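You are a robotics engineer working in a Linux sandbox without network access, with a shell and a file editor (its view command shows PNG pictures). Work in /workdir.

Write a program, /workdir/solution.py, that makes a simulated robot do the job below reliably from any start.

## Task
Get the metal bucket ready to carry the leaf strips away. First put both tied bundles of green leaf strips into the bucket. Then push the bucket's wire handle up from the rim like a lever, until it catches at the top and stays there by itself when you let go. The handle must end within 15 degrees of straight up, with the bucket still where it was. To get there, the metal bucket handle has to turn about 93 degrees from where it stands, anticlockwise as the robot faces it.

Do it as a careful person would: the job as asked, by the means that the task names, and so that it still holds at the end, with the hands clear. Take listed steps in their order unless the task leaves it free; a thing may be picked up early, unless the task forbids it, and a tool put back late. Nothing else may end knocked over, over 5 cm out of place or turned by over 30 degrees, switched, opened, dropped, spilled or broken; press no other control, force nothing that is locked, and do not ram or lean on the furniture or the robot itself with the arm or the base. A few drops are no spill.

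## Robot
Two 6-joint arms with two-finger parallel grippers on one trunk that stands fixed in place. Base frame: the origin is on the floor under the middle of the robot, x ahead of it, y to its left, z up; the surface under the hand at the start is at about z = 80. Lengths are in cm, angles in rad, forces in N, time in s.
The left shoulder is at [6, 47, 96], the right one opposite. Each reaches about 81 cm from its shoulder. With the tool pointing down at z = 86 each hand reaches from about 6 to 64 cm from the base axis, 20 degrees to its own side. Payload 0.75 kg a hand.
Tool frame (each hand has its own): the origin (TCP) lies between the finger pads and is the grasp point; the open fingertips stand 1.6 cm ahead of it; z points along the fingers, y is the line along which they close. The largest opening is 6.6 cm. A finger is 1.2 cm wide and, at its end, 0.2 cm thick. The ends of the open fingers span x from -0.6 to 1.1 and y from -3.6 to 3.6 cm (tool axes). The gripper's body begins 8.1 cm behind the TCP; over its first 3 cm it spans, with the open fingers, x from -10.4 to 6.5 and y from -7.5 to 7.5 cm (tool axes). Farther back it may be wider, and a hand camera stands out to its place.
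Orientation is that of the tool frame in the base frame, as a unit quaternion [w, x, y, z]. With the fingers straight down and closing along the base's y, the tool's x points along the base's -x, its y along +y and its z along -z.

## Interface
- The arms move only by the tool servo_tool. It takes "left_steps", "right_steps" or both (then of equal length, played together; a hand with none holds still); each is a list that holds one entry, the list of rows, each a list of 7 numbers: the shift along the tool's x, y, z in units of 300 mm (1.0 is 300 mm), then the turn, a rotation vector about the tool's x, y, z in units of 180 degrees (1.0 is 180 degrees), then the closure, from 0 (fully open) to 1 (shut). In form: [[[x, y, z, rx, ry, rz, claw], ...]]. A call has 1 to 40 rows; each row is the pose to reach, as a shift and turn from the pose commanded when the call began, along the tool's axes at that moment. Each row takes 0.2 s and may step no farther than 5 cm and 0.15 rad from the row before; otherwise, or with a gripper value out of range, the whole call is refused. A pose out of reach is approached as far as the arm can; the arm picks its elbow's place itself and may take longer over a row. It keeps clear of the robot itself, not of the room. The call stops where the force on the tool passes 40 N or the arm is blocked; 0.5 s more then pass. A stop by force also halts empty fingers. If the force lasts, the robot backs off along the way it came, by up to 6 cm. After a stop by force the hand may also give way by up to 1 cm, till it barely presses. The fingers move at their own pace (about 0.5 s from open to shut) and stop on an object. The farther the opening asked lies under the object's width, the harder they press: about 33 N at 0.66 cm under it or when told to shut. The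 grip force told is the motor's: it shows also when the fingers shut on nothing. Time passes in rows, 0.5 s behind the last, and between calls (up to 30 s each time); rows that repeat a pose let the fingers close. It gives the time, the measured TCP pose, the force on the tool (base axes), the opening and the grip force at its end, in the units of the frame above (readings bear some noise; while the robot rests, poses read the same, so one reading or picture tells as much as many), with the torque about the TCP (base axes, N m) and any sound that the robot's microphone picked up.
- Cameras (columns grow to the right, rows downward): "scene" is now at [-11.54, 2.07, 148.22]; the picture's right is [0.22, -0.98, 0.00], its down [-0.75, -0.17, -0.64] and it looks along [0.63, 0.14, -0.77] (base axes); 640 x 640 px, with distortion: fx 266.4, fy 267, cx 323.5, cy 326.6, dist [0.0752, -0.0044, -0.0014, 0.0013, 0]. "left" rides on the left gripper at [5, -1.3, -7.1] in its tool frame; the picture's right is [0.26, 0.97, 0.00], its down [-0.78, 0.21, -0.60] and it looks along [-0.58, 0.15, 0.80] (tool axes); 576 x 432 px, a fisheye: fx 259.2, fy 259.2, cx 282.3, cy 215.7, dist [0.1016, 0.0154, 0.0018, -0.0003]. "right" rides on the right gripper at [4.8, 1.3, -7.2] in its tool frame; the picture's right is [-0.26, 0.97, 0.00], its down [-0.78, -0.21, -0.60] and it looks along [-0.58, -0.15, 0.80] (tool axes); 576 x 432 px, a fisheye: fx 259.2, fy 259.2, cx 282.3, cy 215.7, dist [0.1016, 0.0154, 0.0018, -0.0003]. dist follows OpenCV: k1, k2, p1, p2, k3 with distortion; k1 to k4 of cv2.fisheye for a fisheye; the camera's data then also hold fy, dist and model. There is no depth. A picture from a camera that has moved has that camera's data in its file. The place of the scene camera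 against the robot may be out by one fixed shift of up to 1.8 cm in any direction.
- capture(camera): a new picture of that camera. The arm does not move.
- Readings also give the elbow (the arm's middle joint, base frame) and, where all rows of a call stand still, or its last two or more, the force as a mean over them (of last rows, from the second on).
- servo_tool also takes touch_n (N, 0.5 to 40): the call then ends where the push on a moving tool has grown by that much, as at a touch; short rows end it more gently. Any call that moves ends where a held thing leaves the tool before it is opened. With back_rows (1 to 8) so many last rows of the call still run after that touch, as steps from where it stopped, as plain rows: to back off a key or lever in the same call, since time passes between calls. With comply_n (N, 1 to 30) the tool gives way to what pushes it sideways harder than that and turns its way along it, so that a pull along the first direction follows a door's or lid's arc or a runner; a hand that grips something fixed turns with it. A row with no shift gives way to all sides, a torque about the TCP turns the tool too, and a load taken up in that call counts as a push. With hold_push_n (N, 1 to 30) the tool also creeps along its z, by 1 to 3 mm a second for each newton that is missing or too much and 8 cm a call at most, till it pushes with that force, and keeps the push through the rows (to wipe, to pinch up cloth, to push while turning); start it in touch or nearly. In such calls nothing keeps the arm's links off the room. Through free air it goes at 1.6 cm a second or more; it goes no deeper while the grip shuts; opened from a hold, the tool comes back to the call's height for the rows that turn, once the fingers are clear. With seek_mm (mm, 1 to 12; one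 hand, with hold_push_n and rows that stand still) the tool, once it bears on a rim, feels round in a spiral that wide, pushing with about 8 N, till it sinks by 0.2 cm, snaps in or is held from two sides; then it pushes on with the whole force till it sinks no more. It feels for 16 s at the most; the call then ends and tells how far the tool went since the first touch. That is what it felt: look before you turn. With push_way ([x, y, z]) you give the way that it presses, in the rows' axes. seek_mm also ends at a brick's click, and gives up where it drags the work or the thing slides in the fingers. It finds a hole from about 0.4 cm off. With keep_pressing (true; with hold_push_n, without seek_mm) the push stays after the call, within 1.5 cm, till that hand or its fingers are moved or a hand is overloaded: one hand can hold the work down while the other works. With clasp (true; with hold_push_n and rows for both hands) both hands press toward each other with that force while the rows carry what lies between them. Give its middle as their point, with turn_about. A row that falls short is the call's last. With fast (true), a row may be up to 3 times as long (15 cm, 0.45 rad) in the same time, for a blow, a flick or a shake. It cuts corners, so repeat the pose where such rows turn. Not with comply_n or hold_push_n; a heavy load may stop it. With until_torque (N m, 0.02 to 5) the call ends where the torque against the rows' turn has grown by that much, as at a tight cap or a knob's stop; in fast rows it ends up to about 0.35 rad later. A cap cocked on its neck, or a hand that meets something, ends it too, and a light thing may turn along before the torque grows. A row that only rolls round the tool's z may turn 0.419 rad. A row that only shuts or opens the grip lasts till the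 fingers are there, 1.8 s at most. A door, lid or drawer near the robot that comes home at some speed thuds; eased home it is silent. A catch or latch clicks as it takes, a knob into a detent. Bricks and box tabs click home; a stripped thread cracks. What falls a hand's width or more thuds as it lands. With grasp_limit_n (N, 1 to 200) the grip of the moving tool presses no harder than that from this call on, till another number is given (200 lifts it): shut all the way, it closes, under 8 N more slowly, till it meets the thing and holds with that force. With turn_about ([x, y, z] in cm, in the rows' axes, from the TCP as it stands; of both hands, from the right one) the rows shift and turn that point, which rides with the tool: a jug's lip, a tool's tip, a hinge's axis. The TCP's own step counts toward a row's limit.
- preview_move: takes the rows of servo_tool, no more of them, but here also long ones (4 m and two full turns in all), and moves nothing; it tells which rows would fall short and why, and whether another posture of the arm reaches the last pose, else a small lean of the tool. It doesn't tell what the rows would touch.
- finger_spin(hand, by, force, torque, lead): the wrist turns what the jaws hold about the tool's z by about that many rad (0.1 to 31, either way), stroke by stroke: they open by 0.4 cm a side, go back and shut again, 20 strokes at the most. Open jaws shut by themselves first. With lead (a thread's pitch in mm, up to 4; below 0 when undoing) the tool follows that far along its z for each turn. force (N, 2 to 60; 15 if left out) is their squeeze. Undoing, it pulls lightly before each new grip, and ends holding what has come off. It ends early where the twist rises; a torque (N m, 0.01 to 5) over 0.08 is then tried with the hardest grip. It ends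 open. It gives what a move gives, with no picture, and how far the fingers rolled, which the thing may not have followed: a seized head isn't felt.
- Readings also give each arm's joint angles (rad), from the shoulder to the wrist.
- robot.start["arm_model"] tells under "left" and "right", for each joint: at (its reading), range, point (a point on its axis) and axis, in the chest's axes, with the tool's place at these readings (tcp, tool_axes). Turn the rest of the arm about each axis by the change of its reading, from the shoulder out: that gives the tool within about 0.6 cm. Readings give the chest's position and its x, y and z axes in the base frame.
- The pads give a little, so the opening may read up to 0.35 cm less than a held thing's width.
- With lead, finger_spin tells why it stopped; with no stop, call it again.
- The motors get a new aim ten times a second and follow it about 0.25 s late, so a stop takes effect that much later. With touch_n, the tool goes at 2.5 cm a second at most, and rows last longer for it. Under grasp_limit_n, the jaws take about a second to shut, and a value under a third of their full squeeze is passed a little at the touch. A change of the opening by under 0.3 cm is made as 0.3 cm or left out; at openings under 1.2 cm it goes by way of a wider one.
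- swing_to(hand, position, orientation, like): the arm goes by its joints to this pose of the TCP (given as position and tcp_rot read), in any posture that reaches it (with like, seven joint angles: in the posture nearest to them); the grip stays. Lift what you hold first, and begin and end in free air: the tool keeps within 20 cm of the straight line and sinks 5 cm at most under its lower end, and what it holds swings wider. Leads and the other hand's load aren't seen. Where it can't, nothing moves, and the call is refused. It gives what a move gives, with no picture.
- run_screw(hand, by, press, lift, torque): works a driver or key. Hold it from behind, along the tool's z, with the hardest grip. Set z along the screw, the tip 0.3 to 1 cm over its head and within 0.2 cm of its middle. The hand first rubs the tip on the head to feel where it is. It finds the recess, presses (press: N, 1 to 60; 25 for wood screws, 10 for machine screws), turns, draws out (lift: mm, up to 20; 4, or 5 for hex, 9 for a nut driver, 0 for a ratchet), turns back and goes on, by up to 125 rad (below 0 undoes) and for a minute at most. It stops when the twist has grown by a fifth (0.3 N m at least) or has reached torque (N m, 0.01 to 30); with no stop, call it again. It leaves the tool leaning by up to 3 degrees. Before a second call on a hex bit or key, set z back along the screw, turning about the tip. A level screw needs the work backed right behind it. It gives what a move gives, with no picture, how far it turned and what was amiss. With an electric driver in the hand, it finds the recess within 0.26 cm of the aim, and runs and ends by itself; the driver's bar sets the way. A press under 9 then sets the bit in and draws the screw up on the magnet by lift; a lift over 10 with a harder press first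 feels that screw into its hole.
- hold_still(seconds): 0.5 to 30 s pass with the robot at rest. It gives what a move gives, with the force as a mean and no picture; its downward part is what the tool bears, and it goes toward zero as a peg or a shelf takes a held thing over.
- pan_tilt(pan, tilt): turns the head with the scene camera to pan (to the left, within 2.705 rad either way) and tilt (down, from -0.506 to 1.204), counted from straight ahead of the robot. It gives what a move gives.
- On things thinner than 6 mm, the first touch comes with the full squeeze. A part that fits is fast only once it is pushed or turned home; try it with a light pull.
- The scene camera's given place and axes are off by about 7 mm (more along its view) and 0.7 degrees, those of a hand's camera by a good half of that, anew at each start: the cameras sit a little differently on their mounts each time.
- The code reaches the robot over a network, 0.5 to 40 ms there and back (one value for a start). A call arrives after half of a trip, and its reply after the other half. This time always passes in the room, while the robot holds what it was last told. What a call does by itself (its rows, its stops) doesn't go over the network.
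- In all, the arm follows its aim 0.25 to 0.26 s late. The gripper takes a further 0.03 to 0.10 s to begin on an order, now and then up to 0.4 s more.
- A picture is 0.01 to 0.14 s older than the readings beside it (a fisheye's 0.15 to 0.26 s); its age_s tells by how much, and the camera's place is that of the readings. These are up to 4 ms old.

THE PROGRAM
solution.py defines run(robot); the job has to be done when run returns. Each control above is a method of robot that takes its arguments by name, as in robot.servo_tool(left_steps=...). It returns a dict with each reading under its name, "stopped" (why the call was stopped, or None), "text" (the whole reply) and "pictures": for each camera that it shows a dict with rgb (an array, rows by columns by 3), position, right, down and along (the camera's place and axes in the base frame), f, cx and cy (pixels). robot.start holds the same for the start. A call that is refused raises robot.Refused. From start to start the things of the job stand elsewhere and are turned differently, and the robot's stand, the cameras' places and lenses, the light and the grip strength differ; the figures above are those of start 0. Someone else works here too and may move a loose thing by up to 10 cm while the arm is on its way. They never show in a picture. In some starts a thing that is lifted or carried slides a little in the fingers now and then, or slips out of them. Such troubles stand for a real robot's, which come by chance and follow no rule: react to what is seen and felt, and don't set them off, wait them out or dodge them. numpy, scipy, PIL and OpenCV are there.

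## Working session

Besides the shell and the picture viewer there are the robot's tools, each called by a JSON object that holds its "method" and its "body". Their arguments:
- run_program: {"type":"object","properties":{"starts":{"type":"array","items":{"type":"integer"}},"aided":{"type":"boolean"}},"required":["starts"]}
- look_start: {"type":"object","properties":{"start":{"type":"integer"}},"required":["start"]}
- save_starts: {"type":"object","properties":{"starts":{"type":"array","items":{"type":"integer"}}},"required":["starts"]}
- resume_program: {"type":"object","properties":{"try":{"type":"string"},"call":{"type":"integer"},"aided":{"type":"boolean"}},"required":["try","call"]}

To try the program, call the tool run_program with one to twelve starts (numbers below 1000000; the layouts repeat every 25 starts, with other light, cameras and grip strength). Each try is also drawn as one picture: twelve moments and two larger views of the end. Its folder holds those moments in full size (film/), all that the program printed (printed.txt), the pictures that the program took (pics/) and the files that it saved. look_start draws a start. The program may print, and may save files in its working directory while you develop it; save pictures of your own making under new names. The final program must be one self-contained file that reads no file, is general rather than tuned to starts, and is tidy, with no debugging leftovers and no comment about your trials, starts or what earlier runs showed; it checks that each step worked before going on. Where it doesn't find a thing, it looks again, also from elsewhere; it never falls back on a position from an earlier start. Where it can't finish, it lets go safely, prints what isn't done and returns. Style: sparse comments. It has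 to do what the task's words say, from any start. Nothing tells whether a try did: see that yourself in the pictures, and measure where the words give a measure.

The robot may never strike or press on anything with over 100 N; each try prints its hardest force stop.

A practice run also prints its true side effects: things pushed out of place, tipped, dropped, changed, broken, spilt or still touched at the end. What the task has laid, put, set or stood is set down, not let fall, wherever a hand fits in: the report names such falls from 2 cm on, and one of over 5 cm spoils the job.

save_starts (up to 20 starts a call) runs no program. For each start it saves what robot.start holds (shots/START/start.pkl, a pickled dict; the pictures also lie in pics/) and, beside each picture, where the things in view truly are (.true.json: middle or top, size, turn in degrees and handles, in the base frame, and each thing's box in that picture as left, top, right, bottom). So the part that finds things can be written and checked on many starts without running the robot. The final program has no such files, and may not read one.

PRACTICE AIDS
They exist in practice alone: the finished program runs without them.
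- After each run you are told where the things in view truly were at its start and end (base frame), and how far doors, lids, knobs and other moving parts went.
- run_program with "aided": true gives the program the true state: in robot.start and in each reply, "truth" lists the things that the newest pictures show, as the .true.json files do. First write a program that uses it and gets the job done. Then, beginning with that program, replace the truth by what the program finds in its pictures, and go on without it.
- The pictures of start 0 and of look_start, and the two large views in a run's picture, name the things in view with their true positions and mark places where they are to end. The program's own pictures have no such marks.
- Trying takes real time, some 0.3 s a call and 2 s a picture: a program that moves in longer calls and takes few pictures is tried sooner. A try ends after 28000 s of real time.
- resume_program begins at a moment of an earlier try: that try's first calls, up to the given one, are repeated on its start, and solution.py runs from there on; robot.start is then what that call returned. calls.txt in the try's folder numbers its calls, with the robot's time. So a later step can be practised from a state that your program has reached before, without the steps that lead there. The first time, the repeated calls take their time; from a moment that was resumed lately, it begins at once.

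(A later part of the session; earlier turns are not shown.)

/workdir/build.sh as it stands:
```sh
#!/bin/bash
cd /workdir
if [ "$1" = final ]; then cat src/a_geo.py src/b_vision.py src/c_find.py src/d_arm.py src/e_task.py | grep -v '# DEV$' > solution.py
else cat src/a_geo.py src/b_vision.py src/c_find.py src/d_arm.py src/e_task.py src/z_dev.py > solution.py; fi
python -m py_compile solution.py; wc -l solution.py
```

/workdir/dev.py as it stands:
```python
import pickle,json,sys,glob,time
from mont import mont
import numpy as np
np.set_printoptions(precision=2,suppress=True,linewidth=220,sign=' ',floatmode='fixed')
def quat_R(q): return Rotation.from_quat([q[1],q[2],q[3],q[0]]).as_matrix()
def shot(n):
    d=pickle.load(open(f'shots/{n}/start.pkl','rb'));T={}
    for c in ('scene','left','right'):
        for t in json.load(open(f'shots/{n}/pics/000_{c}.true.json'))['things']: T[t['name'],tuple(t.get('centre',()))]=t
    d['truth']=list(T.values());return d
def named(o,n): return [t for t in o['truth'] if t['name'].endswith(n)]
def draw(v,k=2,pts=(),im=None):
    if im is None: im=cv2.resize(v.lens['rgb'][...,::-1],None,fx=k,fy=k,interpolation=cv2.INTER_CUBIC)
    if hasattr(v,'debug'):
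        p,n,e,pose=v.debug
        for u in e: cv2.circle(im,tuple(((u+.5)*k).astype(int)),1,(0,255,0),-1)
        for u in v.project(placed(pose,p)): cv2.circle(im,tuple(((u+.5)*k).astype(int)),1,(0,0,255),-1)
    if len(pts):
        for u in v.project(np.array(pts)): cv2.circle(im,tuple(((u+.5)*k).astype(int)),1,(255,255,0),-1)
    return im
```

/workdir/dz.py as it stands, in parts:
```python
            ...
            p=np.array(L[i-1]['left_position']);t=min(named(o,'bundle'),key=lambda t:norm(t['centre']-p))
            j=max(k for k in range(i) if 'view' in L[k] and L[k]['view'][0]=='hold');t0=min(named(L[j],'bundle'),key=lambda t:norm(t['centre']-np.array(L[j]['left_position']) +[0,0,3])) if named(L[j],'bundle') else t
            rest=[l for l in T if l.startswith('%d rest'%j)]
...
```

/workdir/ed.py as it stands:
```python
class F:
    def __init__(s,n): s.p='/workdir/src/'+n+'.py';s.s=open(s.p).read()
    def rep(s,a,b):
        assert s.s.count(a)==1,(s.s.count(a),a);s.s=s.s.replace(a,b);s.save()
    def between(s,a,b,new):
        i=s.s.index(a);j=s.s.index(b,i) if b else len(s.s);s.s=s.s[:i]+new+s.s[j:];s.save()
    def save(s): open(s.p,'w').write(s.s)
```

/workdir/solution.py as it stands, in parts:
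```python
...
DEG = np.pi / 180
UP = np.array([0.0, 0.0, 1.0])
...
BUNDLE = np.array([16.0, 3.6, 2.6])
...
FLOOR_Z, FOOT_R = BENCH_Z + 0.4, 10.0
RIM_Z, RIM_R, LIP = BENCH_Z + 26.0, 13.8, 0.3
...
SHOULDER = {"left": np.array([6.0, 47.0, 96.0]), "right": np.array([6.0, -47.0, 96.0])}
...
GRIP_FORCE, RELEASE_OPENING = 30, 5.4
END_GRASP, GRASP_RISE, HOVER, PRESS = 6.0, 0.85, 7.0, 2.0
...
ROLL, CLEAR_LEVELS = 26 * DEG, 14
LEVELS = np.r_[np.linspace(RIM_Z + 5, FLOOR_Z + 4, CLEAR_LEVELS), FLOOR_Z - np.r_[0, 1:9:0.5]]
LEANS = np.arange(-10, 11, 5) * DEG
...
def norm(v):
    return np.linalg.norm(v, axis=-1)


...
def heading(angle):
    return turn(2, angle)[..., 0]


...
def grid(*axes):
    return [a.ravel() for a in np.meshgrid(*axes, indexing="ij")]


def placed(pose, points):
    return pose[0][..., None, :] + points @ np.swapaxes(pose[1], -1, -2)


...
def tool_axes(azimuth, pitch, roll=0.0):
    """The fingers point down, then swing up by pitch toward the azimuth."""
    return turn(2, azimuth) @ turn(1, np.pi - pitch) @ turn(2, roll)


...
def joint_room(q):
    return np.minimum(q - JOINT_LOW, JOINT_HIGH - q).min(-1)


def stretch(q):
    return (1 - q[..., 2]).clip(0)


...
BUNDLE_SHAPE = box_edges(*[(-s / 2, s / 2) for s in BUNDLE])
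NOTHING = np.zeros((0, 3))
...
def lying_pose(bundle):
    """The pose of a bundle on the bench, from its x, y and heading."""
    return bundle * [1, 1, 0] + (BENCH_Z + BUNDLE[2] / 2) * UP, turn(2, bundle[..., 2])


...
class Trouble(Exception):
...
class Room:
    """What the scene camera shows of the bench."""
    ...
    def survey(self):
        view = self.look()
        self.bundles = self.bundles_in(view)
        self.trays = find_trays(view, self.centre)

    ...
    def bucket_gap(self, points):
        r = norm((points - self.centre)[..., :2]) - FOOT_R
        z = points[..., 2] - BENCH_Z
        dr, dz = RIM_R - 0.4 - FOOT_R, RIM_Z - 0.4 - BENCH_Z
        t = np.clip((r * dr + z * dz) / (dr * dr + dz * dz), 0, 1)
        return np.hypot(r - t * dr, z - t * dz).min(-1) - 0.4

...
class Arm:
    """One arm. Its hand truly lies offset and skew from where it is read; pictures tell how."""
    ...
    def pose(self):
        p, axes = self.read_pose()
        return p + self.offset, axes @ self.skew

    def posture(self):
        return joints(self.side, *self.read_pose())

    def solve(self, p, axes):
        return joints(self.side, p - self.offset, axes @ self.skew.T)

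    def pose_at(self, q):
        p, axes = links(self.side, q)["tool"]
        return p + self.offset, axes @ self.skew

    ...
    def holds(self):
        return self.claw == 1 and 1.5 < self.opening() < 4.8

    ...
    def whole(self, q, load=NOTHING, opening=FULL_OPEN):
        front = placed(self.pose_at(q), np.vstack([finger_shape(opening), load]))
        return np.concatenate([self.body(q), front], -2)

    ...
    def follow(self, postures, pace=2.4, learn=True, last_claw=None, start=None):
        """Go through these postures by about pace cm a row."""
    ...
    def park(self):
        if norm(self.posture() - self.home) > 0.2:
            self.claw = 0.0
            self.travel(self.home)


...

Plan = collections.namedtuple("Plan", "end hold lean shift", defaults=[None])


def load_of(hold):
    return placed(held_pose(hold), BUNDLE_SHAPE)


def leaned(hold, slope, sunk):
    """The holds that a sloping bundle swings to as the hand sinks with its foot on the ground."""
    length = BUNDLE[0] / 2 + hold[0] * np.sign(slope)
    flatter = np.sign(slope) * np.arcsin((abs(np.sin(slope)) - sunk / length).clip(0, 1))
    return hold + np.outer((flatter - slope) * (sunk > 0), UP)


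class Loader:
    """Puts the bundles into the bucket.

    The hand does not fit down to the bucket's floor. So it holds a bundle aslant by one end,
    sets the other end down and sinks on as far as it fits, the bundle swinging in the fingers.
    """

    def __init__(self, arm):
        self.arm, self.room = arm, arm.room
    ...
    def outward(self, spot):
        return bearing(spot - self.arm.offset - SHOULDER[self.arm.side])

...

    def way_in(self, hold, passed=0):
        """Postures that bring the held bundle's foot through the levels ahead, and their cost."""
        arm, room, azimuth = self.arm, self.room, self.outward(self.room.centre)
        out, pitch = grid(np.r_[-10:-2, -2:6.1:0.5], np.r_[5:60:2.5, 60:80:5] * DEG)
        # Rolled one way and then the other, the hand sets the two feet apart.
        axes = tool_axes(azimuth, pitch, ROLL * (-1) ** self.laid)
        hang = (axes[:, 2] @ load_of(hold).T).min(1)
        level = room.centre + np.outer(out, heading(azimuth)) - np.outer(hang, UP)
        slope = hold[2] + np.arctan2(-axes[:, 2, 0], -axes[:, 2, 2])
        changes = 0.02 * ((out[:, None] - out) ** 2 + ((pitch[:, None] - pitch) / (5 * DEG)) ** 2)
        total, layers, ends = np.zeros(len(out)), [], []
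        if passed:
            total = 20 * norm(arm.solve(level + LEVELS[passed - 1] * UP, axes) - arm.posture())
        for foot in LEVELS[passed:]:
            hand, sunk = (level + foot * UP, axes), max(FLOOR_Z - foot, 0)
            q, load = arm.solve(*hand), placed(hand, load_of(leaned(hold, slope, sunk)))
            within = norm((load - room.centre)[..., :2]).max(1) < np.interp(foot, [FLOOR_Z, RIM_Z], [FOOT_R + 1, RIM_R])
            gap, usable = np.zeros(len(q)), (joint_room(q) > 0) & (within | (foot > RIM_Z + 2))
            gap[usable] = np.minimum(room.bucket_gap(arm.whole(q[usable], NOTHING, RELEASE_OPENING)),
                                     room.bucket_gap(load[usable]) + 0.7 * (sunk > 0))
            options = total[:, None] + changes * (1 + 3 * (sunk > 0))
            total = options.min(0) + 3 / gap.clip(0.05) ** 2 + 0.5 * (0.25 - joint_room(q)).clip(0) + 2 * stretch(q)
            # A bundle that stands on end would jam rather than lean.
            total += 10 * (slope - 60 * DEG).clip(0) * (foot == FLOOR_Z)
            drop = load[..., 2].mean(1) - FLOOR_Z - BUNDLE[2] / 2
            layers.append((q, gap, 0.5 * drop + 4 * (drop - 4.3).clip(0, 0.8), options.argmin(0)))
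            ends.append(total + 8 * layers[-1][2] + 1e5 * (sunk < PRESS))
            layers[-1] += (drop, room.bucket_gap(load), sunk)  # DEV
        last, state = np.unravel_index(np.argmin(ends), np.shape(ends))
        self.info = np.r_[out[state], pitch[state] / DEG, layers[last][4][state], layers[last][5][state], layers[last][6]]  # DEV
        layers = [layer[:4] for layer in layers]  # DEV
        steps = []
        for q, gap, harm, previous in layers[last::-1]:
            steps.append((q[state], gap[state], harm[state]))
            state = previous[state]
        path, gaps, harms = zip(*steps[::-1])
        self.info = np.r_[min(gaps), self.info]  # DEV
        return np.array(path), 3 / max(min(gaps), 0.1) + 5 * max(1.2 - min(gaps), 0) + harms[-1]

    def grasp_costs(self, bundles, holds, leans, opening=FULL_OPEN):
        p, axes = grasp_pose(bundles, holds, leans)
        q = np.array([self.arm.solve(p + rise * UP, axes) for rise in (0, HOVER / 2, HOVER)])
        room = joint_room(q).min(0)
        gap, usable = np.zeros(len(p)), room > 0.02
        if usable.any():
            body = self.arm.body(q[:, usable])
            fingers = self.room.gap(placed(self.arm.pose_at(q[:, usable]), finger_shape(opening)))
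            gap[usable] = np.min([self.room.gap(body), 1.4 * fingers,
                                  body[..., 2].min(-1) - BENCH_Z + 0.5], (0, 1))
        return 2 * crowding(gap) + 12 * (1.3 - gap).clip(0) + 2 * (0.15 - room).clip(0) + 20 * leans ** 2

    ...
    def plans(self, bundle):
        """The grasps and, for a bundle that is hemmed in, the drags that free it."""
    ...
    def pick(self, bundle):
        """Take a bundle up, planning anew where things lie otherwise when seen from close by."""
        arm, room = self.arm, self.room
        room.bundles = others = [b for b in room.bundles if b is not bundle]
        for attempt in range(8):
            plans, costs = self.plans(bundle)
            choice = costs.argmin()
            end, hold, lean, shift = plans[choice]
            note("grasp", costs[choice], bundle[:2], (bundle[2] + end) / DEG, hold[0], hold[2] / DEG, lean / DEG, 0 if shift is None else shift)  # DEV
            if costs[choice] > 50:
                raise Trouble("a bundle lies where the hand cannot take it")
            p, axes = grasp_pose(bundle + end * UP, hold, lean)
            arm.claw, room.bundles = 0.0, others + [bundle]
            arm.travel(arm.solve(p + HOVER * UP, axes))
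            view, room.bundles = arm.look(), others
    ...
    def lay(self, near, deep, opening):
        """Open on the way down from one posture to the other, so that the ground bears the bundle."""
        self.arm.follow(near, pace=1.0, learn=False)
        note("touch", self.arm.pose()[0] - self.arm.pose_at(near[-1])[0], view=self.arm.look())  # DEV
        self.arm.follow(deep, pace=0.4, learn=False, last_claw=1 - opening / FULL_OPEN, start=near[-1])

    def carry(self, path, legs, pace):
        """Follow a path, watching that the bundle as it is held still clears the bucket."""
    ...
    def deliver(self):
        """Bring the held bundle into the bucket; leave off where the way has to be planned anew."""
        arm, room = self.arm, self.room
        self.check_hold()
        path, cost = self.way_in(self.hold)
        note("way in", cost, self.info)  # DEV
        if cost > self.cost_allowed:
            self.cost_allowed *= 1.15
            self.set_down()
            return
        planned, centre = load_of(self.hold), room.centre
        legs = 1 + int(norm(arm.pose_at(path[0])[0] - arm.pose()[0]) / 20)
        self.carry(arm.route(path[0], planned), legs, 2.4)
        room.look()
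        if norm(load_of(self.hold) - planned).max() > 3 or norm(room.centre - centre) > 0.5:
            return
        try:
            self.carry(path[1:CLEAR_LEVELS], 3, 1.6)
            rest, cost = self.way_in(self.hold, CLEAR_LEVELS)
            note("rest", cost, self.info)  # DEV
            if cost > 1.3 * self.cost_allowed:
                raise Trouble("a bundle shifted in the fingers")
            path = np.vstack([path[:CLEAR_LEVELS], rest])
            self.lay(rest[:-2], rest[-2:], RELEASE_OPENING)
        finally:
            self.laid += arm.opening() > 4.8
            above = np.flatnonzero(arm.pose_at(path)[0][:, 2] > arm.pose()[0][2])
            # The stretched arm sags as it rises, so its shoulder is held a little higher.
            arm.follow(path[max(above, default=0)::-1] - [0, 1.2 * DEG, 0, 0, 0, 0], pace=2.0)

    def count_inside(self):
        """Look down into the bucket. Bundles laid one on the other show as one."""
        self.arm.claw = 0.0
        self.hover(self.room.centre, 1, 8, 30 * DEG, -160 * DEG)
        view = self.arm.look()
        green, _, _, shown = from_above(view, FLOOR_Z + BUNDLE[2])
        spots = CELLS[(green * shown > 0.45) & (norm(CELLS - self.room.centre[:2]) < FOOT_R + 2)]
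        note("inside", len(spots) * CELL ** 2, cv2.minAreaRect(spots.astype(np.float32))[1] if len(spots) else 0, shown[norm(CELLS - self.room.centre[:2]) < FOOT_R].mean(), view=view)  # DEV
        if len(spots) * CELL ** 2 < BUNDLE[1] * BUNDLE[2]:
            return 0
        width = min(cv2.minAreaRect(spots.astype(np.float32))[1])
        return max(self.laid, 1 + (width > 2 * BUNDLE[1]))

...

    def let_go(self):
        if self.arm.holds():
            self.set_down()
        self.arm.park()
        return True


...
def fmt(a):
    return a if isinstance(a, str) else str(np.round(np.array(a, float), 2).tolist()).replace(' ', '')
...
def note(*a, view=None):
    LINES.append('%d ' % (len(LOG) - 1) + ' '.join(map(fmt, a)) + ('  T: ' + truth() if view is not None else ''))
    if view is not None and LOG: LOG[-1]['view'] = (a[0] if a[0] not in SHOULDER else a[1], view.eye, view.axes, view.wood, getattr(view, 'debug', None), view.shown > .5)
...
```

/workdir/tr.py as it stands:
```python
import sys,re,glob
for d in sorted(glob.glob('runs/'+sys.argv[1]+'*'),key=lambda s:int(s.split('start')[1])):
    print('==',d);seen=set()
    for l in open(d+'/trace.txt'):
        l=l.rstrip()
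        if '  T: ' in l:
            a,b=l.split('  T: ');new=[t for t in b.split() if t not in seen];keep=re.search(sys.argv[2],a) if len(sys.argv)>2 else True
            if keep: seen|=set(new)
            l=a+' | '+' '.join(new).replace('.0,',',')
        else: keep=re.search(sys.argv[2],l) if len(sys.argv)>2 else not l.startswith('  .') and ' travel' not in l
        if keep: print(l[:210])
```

```bash
cd /workdir && sed -i "s/np.array(L\[j\]\['left_position'\])/np.array(L[j-1]['left_position'])/" dz.py && python dz.py 027; python tr.py 027_start204 '.' | grep -v travel | cut -c1-200 | grep -B12 -A4 -E '!!' | head -90
```

```text
027_start204 | g0.8 s3.0 d4.6>6.4 e0.89 i77>60 f80.4 sunk2.1 K0.0 Fz-4 | g0.7 s4.0 d4.3>9.3 e4.64 i89>79 f82.7 sunk4.1 K0.0 Fz2
027_start211 | g1.9 s3.5 d4.3>5.9 e0.84 i69>52 f80.4 sunk2.2 K0.0 Fz-3 | g1.4 s2.5 d4.3>6.2 e1.32 i61>57 f80.4 sunk3.2 K0.0 Fz-3
027_start212 | g1.0 s3.5 d4.3>5.9 e0.51 i80>52 f80.3 sunk1.8 K0.0 Fz-4 | g1.2 s3.5 d4.3>5.8 e0.32 i78>51 f80.3 sunk1.6 K0.0 Fz-4
027_start214 | g0.7 s3.0 d4.3>6.8 e1.63 i82>72 f80.3 sunk2.5 K0.0 Fz-3 | g0.5 s2.5 d4.8>6.5 e0.65 i75>63 f80.4 sunk1.9 K0.0 Fz-3
027_start217 | g1.5 s3.5 d2.9>4.7 e0.41 i55>39 f80.4 sunk1.8 K0.0 Fz-1 | g1.4 s3.5 d3.3>5.1 e0.59 i56>42 f80.4 sunk2.1 K0.0 Fz-2
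027_start248 | g1.4 s3.5 d3.7>5.5 e0.99 i58>47 f80.3 sunk2.5 K0.0 Fz-2 | g1.6 s3.0 d3.9>5.5 e0.71 i59>47 f80.3 sunk2.2 K0.0 Fz-2
18 hold [5.76,0.9,40.45] [5.75,1.0,39.96] 3.2 | b[43,-6.1,118.6,-9,103,110.5]
19 scene [39.72,-9.79,1.94] [0.82,0.91]
  . 20 t37.5 l goal [39.2,-8.9,114.2] err [0.02,0.02,0.12] q [-0.1,-0.1,0.0,0.5,-0.1,-0.3] lead [-1.7,0.0] F [-8.5,15.2,-6.7]
21 hold [5.75,1.0,39.96] [5.72,1.0,40.6] 3.2 | b[43.3,-6.8,109,13,92,100.9]
  . 22 t39.7 l goal [40.8,-11.5,106.2] err [0.1,-0.11,-0.22] q [0.0,0.5,-0.6,-0.0,0.4,0.2] lead [-1.7,0.1] F [-13.7,22.8,-6.6]
23 hold [5.72,1.0,40.6] [5.72,1.01,40.35] 3.2 | b[44.7,-9.1,100.7,26,87,92.5]
  . 24 t42.0 l goal [41.3,-12.3,98.1] err [-0.04,0.25,-0.24] q [0.0,-0.4,1.2,0.3,-0.5,-0.2] lead [-1.7,-0.3] F [-15.4,27.7,-5.1]
25 hold [5.72,1.01,40.35] [5.75,1.04,40.17] 3.2 | b[44.4,-8.9,92.6,52,77,84.3]
25 rest 9.01 [0.84,1.5,27.5,4.63,0.16,3.0]
  . 26 t44.7 l goal [40.5,-11.1,92.1] err [-0.02,-0.36,0.89] q [-0.1,-0.0,-1.3,-0.2,0.5,0.4] lead [-1.7,0.0] F [-14.6,23.1,0.0]
27 touch [-0.02,-0.36,0.89] | b[42.8,-7,88.1,79,60,80.4]
  . 28 t46.3 l goal [40.5,-11.1,91.0] err [-0.14,-0.11,-0.07] q [-0.1,0.3,-0.5,-0.2,0.4,0.3] lead [-1.7,0.0] F [-19.6,31.3,-4.1]
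29 !! stopped in row 4 (left hand): the force on the tool passed its limit at 40 N (the readings are from after the stop); the commanded pose is now the measured one
30 !! stopped in row 8 (left hand): the force on the tool passed its limit at 40 N (the readings are from after the stop); the commanded pose is now the measured one
  . 31 t55.5 l goal [37.8,-6.8,125.3] err [0.06,-0.24,-0.18] q [0.2,0.5,-0.4,-1.3,0.0,0.7] lead [-1.7,0.0] F [14.4,-23.2,13.7]
  . 32 t61.0 l goal [28.7,45.5,115.8] err [-0.05,0.0,-0.16] q [0.7,-0.0,0.4,-0.8,-0.1,0.4] lead [-2.1,0.0] F [0.8,-1.5,5.9]
33 scene [39.67,-9.78,2.0] [0.82,0.91]
33 bundles [43.0,16.5,-7.5]
33 grasp 0.32 [43.0,16.5] 172.5 6.0 35.0 0.0 0.0
  . 34 t69.4 l goal [37.1,17.3,89.1] err [0.43,-0.46,0.8] q [0.4,-0.6,-0.7,-0.6,-0.9,1.8] lead [-2.1,0.0] F [-9.1,11.5,2.1]
35 measure [42.99,17.03] [-9.85,0.07,0.14] [-0.07,0.02] 1.0 | 
  . 36 t71.4 l goal [37.1,18.1,85.6] err [-0.17,-0.56,0.12] q [-0.6,0.1,-0.3,0.3,-0.3,0.3] lead [-2.1,0.5] F [1.2,-3.9,6.2]
37 measure [42.71,17.21] [170.51,0.01,-0.01] [0.01,-0.0] 0.98 | 
  . 38 t73.1 l goal [36.8,18.2,82.2] err [-0.08,-0.07,0.13] q [0.0,-0.3,0.1,-0.6,-0.4,0.9] lead [-2.1,0.5] F [1.9,-2.9,6.0]
39 measure [42.55,17.22] [170.61,0.02,0.16] [-0.0,-0.0] 0.95 | 
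41 !! stopped in row 7 (left hand): the held thing left the tool; the commanded pose is now the measured one
41 PRINT Setback: stopped in row 7 (left hand): the held thing left the tool; the commanded pose is now the measured one
  . 42 t84.6 l goal [28.7,45.5,115.8] err [-0.53,-0.12,0.22] q [0.9,-1.4,0.7,-1.5,-0.2,-0.7] lead [-2.1,0.7] F [1.4,-0.8,-9.8]
43 scene [39.67,-9.79,2.0] [0.82,0.91]
43 bundles [42.0,17.0,-7.5]
--
58 hold [8.38,0.87,59.68] [6.3,0.93,55.78] 3.2 | b[39.4,-6.8,117.6,93,112,109.6]
59 scene [39.75,-9.79,1.89] [0.74,0.87]
  . 60 t114.1 l goal [37.5,-6.4,114.4] err [-0.05,-0.16,0.17] q [-0.1,-0.0,0.0,-0.1,-0.5,0.2] lead [-1.4,0.7] F [-12.4,22.7,-13.7]
61 hold [6.3,0.93,55.78] [6.24,0.93,53.4] 3.2 | b[39,-6.8,109,77,99,100.7]
  . 62 t116.4 l goal [39.9,-10.2,106.4] err [-0.04,-0.08,-0.05] q [0.0,0.3,-0.5,-0.3,0.4,0.4] lead [-1.4,0.7] F [-15.4,25.5,-9.8]
63 hold [6.24,0.93,53.4] [6.34,0.81,56.18] 3.2 | b[41.3,-10.3,100.7,70,96,92.4]
  . 64 t118.6 l goal [40.7,-11.5,98.5] err [0.12,-0.03,0.05] q [0.0,0.1,-0.2,0.2,-0.1,-0.2] lead [-1.4,0.5] F [-16.1,25.0,-5.2]
65 hold [6.34,0.81,56.18] [6.35,0.81,56.12] 3.2 | b[41.9,-10.9,92.7,50,89,84.5]
65 rest 9.54 [0.65,2.0,27.5,4.3,0.07,4.0]
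  . 66 t121.5 l goal [40.8,-11.5,91.9] err [0.67,-0.31,4.64] q [0.4,-3.1,-1.1,-0.1,-0.7,-0.2] lead [-1.4,0.4] F [-14.4,26.5,11.9]
67 touch [0.67,-0.31,4.64] | b[41.7,-8.6,81.6,71,0,80.3] b[41.7,-10.5,91,14,79,82.7]
  . 68 t123.0 l goal [40.8,-11.5,91.0] err [0.38,-0.1,1.49] q [0.2,-0.4,-1.6,0.1,0.6,-0.3] lead [-1.4,0.4] F [1.0,-0.8,1.8]
69 !! stopped in row 3 (left hand): the force on the tool passed its limit at 40 N (the readings are from after the stop); the commanded pose is now the measured one
69 PRINT Setback: stopped in row 3 (left hand): the force on the tool passed its limit at 40 N (the readings are from after the stop); the commanded pose is now the measured one
  . 70 t134.2 l goal [28.7,45.5,115.8] err [0.13,0.08,-0.03] q [1.1,-0.1,0.2,-1.2,-0.6,1.2] lead [-1.4,0.4] F [13.2,-1.4,12.6]
71 scene [39.69,-9.81,2.0] [0.78,0.91]
71 bundles
```

```bash
cd /workdir && cat > e3.py <<'EOF'
from ed import F
e=F('e_task')
e.between('''    length = BUNDLE[0] / 2 + hold[0] * np.sign(slope)''','''class Loader:''','''    length, depth = BUNDLE[0] / 2 + hold[0] * np.sign(slope), BUNDLE[2] / 2 + hold[1]
    corner = np.arctan2(depth, length)
    flatter = np.arcsin((np.sin(abs(slope) + corner) - sunk / np.hypot(depth, length)).clip(0)) - corner
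    return hold + np.outer((np.sign(slope) * flatter.clip(0) - slope) * (sunk > 0), UP)


''')
e.between('''            # A bundle that stands on end would jam rather than lean.''','''    def grasp_costs(''','''            total += jam * (foot == FLOOR_Z)
            drop = load[..., 2].mean(1) - FLOOR_Z - BUNDLE[2] / 2
            harm = 0.5 * drop + 3 * (drop - 4.5).clip(0, 1)
            layers.append((q, gap, harm + jam * (foot == FLOOR_Z), options.argmin(0)))
            ends.append(total + 8 * harm + 1e5 * (sunk < PRESS))
XX
''')
e.between('''    def way_in(self, hold, passed=0):''','''    def grasp_costs(''','''    def way_in(self, hold, passed=0):
        """Postures that bring the held bundle's foot through the levels ahead, and their cost."""
        arm, room, azimuth = self.arm, self.room, self.outward(self.room.centre)
        out, pitch = grid(np.r_[-10:-2, -2:6.1:0.5], np.r_[5:60:2.5, 60:80:5] * DEG)
        # Rolled one way and then the other, the hand sets the two feet apart.
        axes = tool_axes(azimuth, pitch, ROLL * (-1) ** self.laid)
        hang = (axes[:, 2] @ load_of(hold).T).min(1)
        base = room.centre + np.outer(out, heading(azimuth)) - np.outer(hang, UP)
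        slope = hold[2] + np.arctan2(-axes[:, 2, 0], -axes[:, 2, 2])
        # A bundle that stands on end would jam rather than lean.
        jam = 10 * (slope - 62 * DEG).clip(0)
        changes = 0.02 * ((out[:, None] - out) ** 2 + ((pitch[:, None] - pitch) / (5 * DEG)) ** 2)
        total = 20 * norm(arm.solve(base + LEVELS[passed - 1] * UP, axes) - arm.posture()) * (passed > 0)
        layers, ends = [], []
        for foot in LEVELS[passed:]:
            hand, sunk = (base + foot * UP, axes), max(FLOOR_Z - foot, 0)
            q, load = arm.solve(*hand), placed(hand, load_of(leaned(hold, slope, sunk)))
            wall = np.interp(foot, [FLOOR_Z, RIM_Z + 2], [FOOT_R + 1, RIM_R], right=np.inf)
            usable = (joint_room(q) > 0) & (norm((load - room.centre)[..., :2]).max(1) < wall)
            gap = np.zeros(len(q))
            gap[usable] = np.minimum(room.bucket_gap(arm.whole(q[usable], NOTHING, RELEASE_OPENING)),
                                     room.bucket_gap(load[usable]) + (sunk > 0))
            options = total[:, None] + changes * (1 + 3 * (sunk > 0))
            total = (options.min(0) + 3 / gap.clip(0.05) ** 2 + 0.5 * (0.25 - joint_room(q)).clip(0)
                     + 2 * stretch(q) + jam * (foot == FLOOR_Z))
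            drop = load[..., 2].mean(1) - FLOOR_Z - BUNDLE[2] / 2
            layers.append(Layer(q, gap, 0.5 * drop + 3 * (drop - 4.5).clip(0, 1), options.argmin(0)))
            ends.append(total + 8 * layers[-1].harm + 1e5 * (sunk < PRESS))
            self.dev = getattr(self, "dev", {}); self.dev[len(layers) - 1] = (drop, room.bucket_gap(load), sunk)  # DEV
        last, *states = np.unravel_index(np.argmin(ends), np.shape(ends))
        for layer in layers[last:0:-1]:
            states.insert(0, layer.previous[states[0]])
        gap = max(min(layer.gap[state] for layer, state in zip(layers, states)), 0.1)
        harm = layers[last].harm[states[-1]] + 0.5 * jam[states[CLEAR_LEVELS - passed]]
        self.info = np.r_[gap, out[states[-1]], pitch[states[-1]] / DEG, self.dev[last][0][states[-1]], self.dev[last][1][states[-1]], self.dev[last][2], slope[states[CLEAR_LEVELS - passed]] / DEG]  # DEV
        return np.array([layer.q[state] for layer, state in zip(layers, states)]), 3 / gap + 5 * max(1.2 - gap, 0) + harm

''')
e.rep('''defaults=[None])
''','''defaults=[None])
Layer = collections.namedtuple("Layer", "q gap harm previous")
''')
e.between('''        try:
            self.carry(path[1:CLEAR_LEVELS], 3, 1.6)''','''    def count_inside(''','''        self.carry(path[1:CLEAR_LEVELS], 3, 1.6)
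        path, cost = self.way_in(self.hold, CLEAR_LEVELS)
        note("rest", cost, self.info)  # DEV
        if cost > 1.3 * self.cost_allowed:
            raise Trouble("a bundle shifted in the fingers")
        try:
            self.lay(path[:-2], path[-2:], RELEASE_OPENING)
        finally:
            self.laid += not arm.holds()

    def leave_bucket(self):
        """Swing the whole arm up from the shoulder; its arc keeps off the wall and the rim."""
        arm, tcp = self.arm, self.arm.pose()[0]
        rise = RIM_Z + HOVER + 12 * arm.holds() - tcp[2]
        if rise > 2 and norm((tcp - self.room.centre)[:2]) < RIM_R:
            arm.follow(arm.posture() - [0, rise / norm(tcp - SHOULDER[arm.side]), 0, 0, 0, 0], pace=2.0)

''')
e.rep('''        arm, room = self.arm, self.room
        if not arm.holds():
            arm.park()
''','''        arm, room = self.arm, self.room
        self.leave_bucket()
        if not arm.holds():
            arm.park()
''')
e.rep('''    def let_go(self):
''','''    def let_go(self):
        self.leave_bucket()
''')
EOF
PYTHONPATH=. python e3.py && ./build.sh && cat > t22.py <<'EOF'
exec(open('solution.py').read()+open('dev.py').read())
class Fake:
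    def __init__(s,n): s.start=shot(n)
    def capture(s,camera): return s.start
for n in (17,6,12,4,14):
    r=Fake(n);room=Room(r);room.survey();room.centre=np.r_[named(r.start,'bucket')[0]['centre'][:2],0];arm=Arm(r,room,'left');L=Loader(arm)
    print(n,room.centre)
    for a,t in ((6,20),(6,30),(6,40),(6,60),(3,30)):
        t0=time.time();path,c=L.way_in(np.array([a,1.0,t*DEG]));p,ax=arm.pose_at(path[13:]);o=(p-room.centre)@heading(L.outward(room.centre))
        up=path[-1]-np.outer(np.linspace(0,0.4,30),[0,1,0,0,0,0]);g=room.bucket_gap(arm.whole(up,NOTHING,RELEASE_OPENING))
        print(f'  a{a} t{t} c{c:.1f} gap,out,pitch,drop,footgap,sunk,slope {fmt(L.info.round(1))} z{p[1,2]:.1f}-{p[-1,2]:.1f} out{fmt(o[[0,1,2,-1]].round(1))} pitch{fmt((np.arccos(-ax[[0,1,2,-1],2,2])/DEG).round())} up {g[0]:.1f} {g.min():.1f}')
EOF
python t22.py
```

```text
1272 solution.py
17 [ 36.00   3.00   0.00]
  a6 t20 c3.8 gap,out,pitch,drop,footgap,sunk,slope [1.5,5.0,25.0,3.6,0.5,3.0,52.2] z92.9-88.7 out[5.5,5.5,5.5,5.0] pitch[38.0,35.0,33.0,25.0] up 1.5 1.5
  a6 t30 c3.7 gap,out,pitch,drop,footgap,sunk,slope [1.5,5.0,25.0,3.5,0.5,4.5,59.8] z93.7-88.6 out[5.0,5.0,5.0,5.0] pitch[33.0,33.0,33.0,25.0] up 1.5 1.5
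  a6 t40 c3.8 gap,out,pitch,drop,footgap,sunk,slope [1.6,5.0,25.0,3.7,0.6,5.0,62.7] z94.0-89.0 out[3.5,3.5,4.0,5.0] pitch[28.0,25.0,30.0,25.0] up 1.6 1.6
  a6 t60 c3.8 gap,out,pitch,drop,footgap,sunk,slope [1.9,5.5,30.0,4.0,1.1,5.0,64.5] z94.1-89.5 out[1.0,-0.0,1.0,5.5] pitch[10.0,5.0,13.0,30.0] up 1.9 1.9
  a3 t30 c3.4 gap,out,pitch,drop,footgap,sunk,slope [1.4,1.5,10.0,2.6,0.5,3.0,50.4] z90.5-86.2 out[3.0,2.5,2.0,1.5] pitch[25.0,23.0,20.0,10.0] up 1.4 1.4
6 [41.00 -2.00  0.00]
  a6 t20 c5.0 gap,out,pitch,drop,footgap,sunk,slope [1.2,3.5,27.5,4.3,0.2,2.0,52.2] z92.9-90.1 out[5.0,5.0,4.0,3.5] pitch[40.0,35.0,30.0,28.0] up 1.2 1.2
  a6 t30 c4.2 gap,out,pitch,drop,footgap,sunk,slope [1.5,4.0,22.5,4.5,0.6,2.5,59.8] z93.7-90.3 out[4.0,4.0,4.0,4.0] pitch[38.0,33.0,30.0,23.0] up 1.5 1.5
  a6 t40 c4.3 gap,out,pitch,drop,footgap,sunk,slope [1.5,4.0,22.5,4.5,0.7,3.5,62.7] z94.0-90.3 out[3.0,2.5,3.5,4.0] pitch[33.0,25.0,30.0,23.0] up 1.5 1.5
  a6 t60 c5.4 gap,out,pitch,drop,footgap,sunk,slope [1.4,4.0,25.0,4.4,0.6,4.5,73.5] z94.6-90.2 out[2.0,1.0,2.0,4.0] pitch[30.0,15.0,25.0,25.0] up 1.4 1.4
  a3 t30 c9.8 gap,out,pitch,drop,footgap,sunk,slope [0.6,-0.5,15.0,3.8,-0.4,2.0,48.1] z90.3-87.8 out[3.0,1.0,0.5,-0.5] pitch[30.0,20.0,20.0,15.0] up 0.6 0.6
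12 [46.00 -2.00  0.00]
  a6 t20 c10.1 gap,out,pitch,drop,footgap,sunk,slope [0.6,2.0,30.0,4.5,-0.4,2.0,54.6] z93.2-90.4 out[3.5,3.0,2.5,2.0] pitch[42.0,38.0,33.0,30.0] up 0.6 0.6
  a6 t30 c9.5 gap,out,pitch,drop,footgap,sunk,slope [0.7,2.0,22.5,4.5,-0.3,2.5,62.2] z93.9-90.3 out[3.5,3.0,2.5,2.0] pitch[43.0,35.0,33.0,23.0] up 0.9 0.9
  a6 t40 c9.2 gap,out,pitch,drop,footgap,sunk,slope [0.7,2.0,22.5,4.5,-0.3,3.5,62.7] z94.0-90.3 out[3.0,2.0,2.5,2.0] pitch[40.0,25.0,33.0,23.0] up 1.0 1.0
  a6 t60 c10.5 gap,out,pitch,drop,footgap,sunk,slope [0.7,2.0,30.0,4.6,-0.3,4.0,80.4] z94.7-90.5 out[2.0,1.0,2.0,2.0] pitch[35.0,22.0,30.0,30.0] up 0.8 0.8
  a3 t30 c37.6 gap,out,pitch,drop,footgap,sunk,slope [0.1,0.0,20.0,4.2,0.1,2.0,50.4] z90.5-88.3 out[3.0,0.5,0.0,-0.0] pitch[35.0,23.0,23.0,20.0] up 0.1 0.1
4 [41.00 -7.00  0.00]
  a6 t20 c14.9 gap,out,pitch,drop,footgap,sunk,slope [0.4,2.0,30.0,4.5,-0.4,2.0,52.2] z92.9-90.4 out[3.5,3.0,2.0,2.0] pitch[43.0,35.0,33.0,30.0] up 0.4 0.4
  a6 t30 c9.3 gap,out,pitch,drop,footgap,sunk,slope [0.7,2.0,25.0,4.6,-0.3,2.5,62.2] z93.9-90.6 out[3.5,3.0,2.0,2.0] pitch[43.0,35.0,33.0,25.0] up 0.7 0.7
  a6 t40 c10.2 gap,out,pitch,drop,footgap,sunk,slope [0.6,1.5,22.5,4.5,-0.4,3.5,65.1] z94.1-90.3 out[3.0,2.0,2.5,1.5] pitch[43.0,28.0,33.0,23.0] up 0.7 0.7
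  a6 t60 c11.8 gap,out,pitch,drop,footgap,sunk,slope [0.7,2.0,27.5,4.6,-0.3,4.0,85.1] z94.6-90.6 out[2.0,2.0,2.5,2.0] pitch[38.0,28.0,33.0,28.0] up 0.7 0.7
  a3 t30 c36.9 gap,out,pitch,drop,footgap,sunk,slope [0.1,-1.0,5.0,2.9,-0.1,2.0,52.7] z90.7-85.9 out[3.0,0.5,-0.5,-3.0] pitch[38.0,25.0,22.0,5.0] up -0.4 -0.4
14 [ 41.00 -12.00   0.00]
  a6 t20 c36.6 gap,out,pitch,drop,footgap,sunk,slope [0.1,0.5,5.0,2.1,-0.2,2.0,52.2] z92.9-84.1 out[2.5,1.5,0.5,-7.0] pitch[43.0,35.0,33.0,5.0] up -0.4 -0.4
  a6 t30 c16.9 gap,out,pitch,drop,footgap,sunk,slope [0.4,0.5,32.5,5.3,-0.4,2.0,64.6] z94.0-91.7 out[3.0,2.0,1.5,0.5] pitch[45.0,38.0,35.0,33.0] up 0.4 0.4
  a6 t40 c14.3 gap,out,pitch,drop,footgap,sunk,slope [0.6,1.5,35.0,5.7,0.5,2.0,72.2] z94.4-92.4 out[2.5,1.0,2.0,1.5] pitch[45.0,35.0,38.0,35.0] up 0.6 0.6
  a6 t60 c16.3 gap,out,pitch,drop,footgap,sunk,slope [0.6,1.5,35.0,5.8,0.4,2.0,92.2] z94.4-92.4 out[1.5,1.0,2.0,1.5] pitch[40.0,35.0,38.0,35.0] up 0.6 0.6
  a3 t30 c36.9 gap,out,pitch,drop,footgap,sunk,slope [0.1,-3.0,5.0,2.9,-0.2,2.0,57.4] z91.0-85.3 out[1.5,0.0,-2.0,-7.2] pitch[38.0,30.0,33.0,5.0] up -0.4 -0.4
```

```bash
cd /workdir && cat > e4.py <<'EOF'
from ed import F
e=F('e_task')
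e.rep('''        if rise > 2 and norm((tcp - self.room.centre)[:2]) < RIM_R:''','''        if self.sighted is not None and norm((tcp - self.sighted)[:2]) < RIM_R and rise > 2:''')
e.rep('''grid([0, np.pi], np.arange(-15, 31, 15) * DEG, LEANS)
        holds = np.stack(np.broadcast_arrays(0,''','''grid(np.arange(0, 360, 45) * DEG, np.arange(-15, 46, 15) * DEG, LEANS[::2])
        holds = np.stack(np.broadcast_arrays(0,''')
EOF
PYTHONPATH=. python e4.py && ./build.sh && cat t19.py dev.py && cat > t25.py <<'EOF'
exec(open('solution.py').read()+open('dev.py').read())
class Fake:
    def __init__(s,n): s.start=shot(n)
    def capture(s,camera): return s.start
rng=np.random.default_rng(int(sys.argv[1]))
tot=bad=0
for n in range(int(sys.argv[1])%2,25,2):
    r=Fake(n);room=Room(r);room.survey();arm=Arm(r,room,'left');L=Loader(arm)
    L.end_holds=np.stack(grid([6.0], GRASP_RISE, np.arange(25, 41, 5) * DEG), -1);L.hold_costs=np.zeros(4)
    B=room.bundles
    for k in range(4):
        b=B[k%2];room.bundles=[B[1-k%2]]
        while True:
            m=b+rng.uniform(3,10)*heading(rng.uniform(0,7))+rng.normal()*10*DEG*UP
            pts=placed(lying_pose(m),BUNDLE_SHAPE)
            if room.gap(pts+3*UP)>1 and room.gap(pts)>1 and pts[:,0].min()>room.centre[0]-13: break
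        t0=time.time();P,c=L.plans(m);p=P[c.argmin()];tot+=1;bad+=c.min()>50
        if c.min()>8: print(n,'rel',fmt((m-room.centre)[:2].round(1)),round(m[2]/DEG),'c%.1f'%c.min(),'end',round(p.end/DEG),fmt(p.hold/[1,1,DEG]),round(p.lean/DEG),None if p.shift is None else fmt(p.shift[:2].round()),'%.1fs'%(time.time()-t0))
print(tot,bad)
EOF
(python t25.py 0 > o0.txt 2>&1 & python t25.py 1 > o1.txt 2>&1; wait; cat o0.txt o1.txt)
```

```text
1272 solution.py
exec(open('solution.py').read()+open('dev.py').read())
class Fake:
    def __init__(s,n): s.start=shot(n)
    def capture(s,camera): return s.start
for n in map(int,sys.argv[1:]):
  s=f'{n:2d}';show=False
  for true in (1,0):
    r=Fake(n);room=Room(r);room.survey();K=np.r_[named(r.start,'bucket')[0]['centre'][:2],0];arm=Arm(r,room,'left')
    if true:
        room.centre=K;d=abs(CELLS-K[:2]-[30.5,35.5])-[16,12];room.trays=(norm(d.clip(0))+d.max(-1).clip(None,0)).astype(np.float32)
        B=[np.r_[t['centre'][:2],t['yaw']*DEG] for t in named(r.start,'bundle')]
    else: B=room.bundles;arm.offset=room.centre-K
    B.sort(key=lambda b:-norm(b[:2]-K[:2]))
    L=Loader(arm);L.hover=lambda *a:0;arm.align=lambda o:True;L.sight_bucket();s+=' ##'
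    for i,b in enumerate(B):
        room.bundles=B[i+1:];t=time.time();P,c=L.plans(b);p=P[c.argmin()];show=True
        s+=f' | {c.min():.1f} y{(b[2]+p.end)/DEG:.0f} a{p.hold[0]:.1f} t{p.hold[2]/DEG:.0f} l{p.lean/DEG:.0f}'+('' if p.shift is None else f' SH{fmt(p.shift[:2].round(1))} {time.time()-t:.1f}s')
  if show: print(s)
import pickle,json,sys,glob,time
from mont import mont
import numpy as np
np.set_printoptions(precision=2,suppress=True,linewidth=220,sign=' ',floatmode='fixed')
def quat_R(q): return Rotation.from_quat([q[1],q[2],q[3],q[0]]).as_matrix()
def shot(n):
    d=pickle.load(open(f'shots/{n}/start.pkl','rb'));T={}
    for c in ('scene','left','right'):
        for t in json.load(open(f'shots/{n}/pics/000_{c}.true.json'))['things']: T[t['name'],tuple(t.get('centre',()))]=t
    d['truth']=list(T.values());return d
def named(o,n): return [t for t in o['truth'] if t['name'].endswith(n)]
def draw(v,k=2,pts=(),im=None):
    if im is None: im=cv2.resize(v.lens['rgb'][...,::-1],None,fx=k,fy=k,interpolation=cv2.INTER_CUBIC)
    if hasattr(v,'debug'):
        p,n,e,pose=v.debug
        for u in e: cv2.circle(im,tuple(((u+.5)*k).astype(int)),1,(0,255,0),-1)
        for u in v.project(placed(pose,p)): cv2.circle(im,tuple(((u+.5)*k).astype(int)),1,(0,0,255),-1)
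    if len(pts):
        for u in v.project(np.array(pts)): cv2.circle(im,tuple(((u+.5)*k).astype(int)),1,(255,255,0),-1)
    return im
52 0
21 rel [-4.2,14.2] 21 c11.8 end 45 [0.0,2.6,45.0] -10 [5.0,5.0] 1.0s
48 0
```

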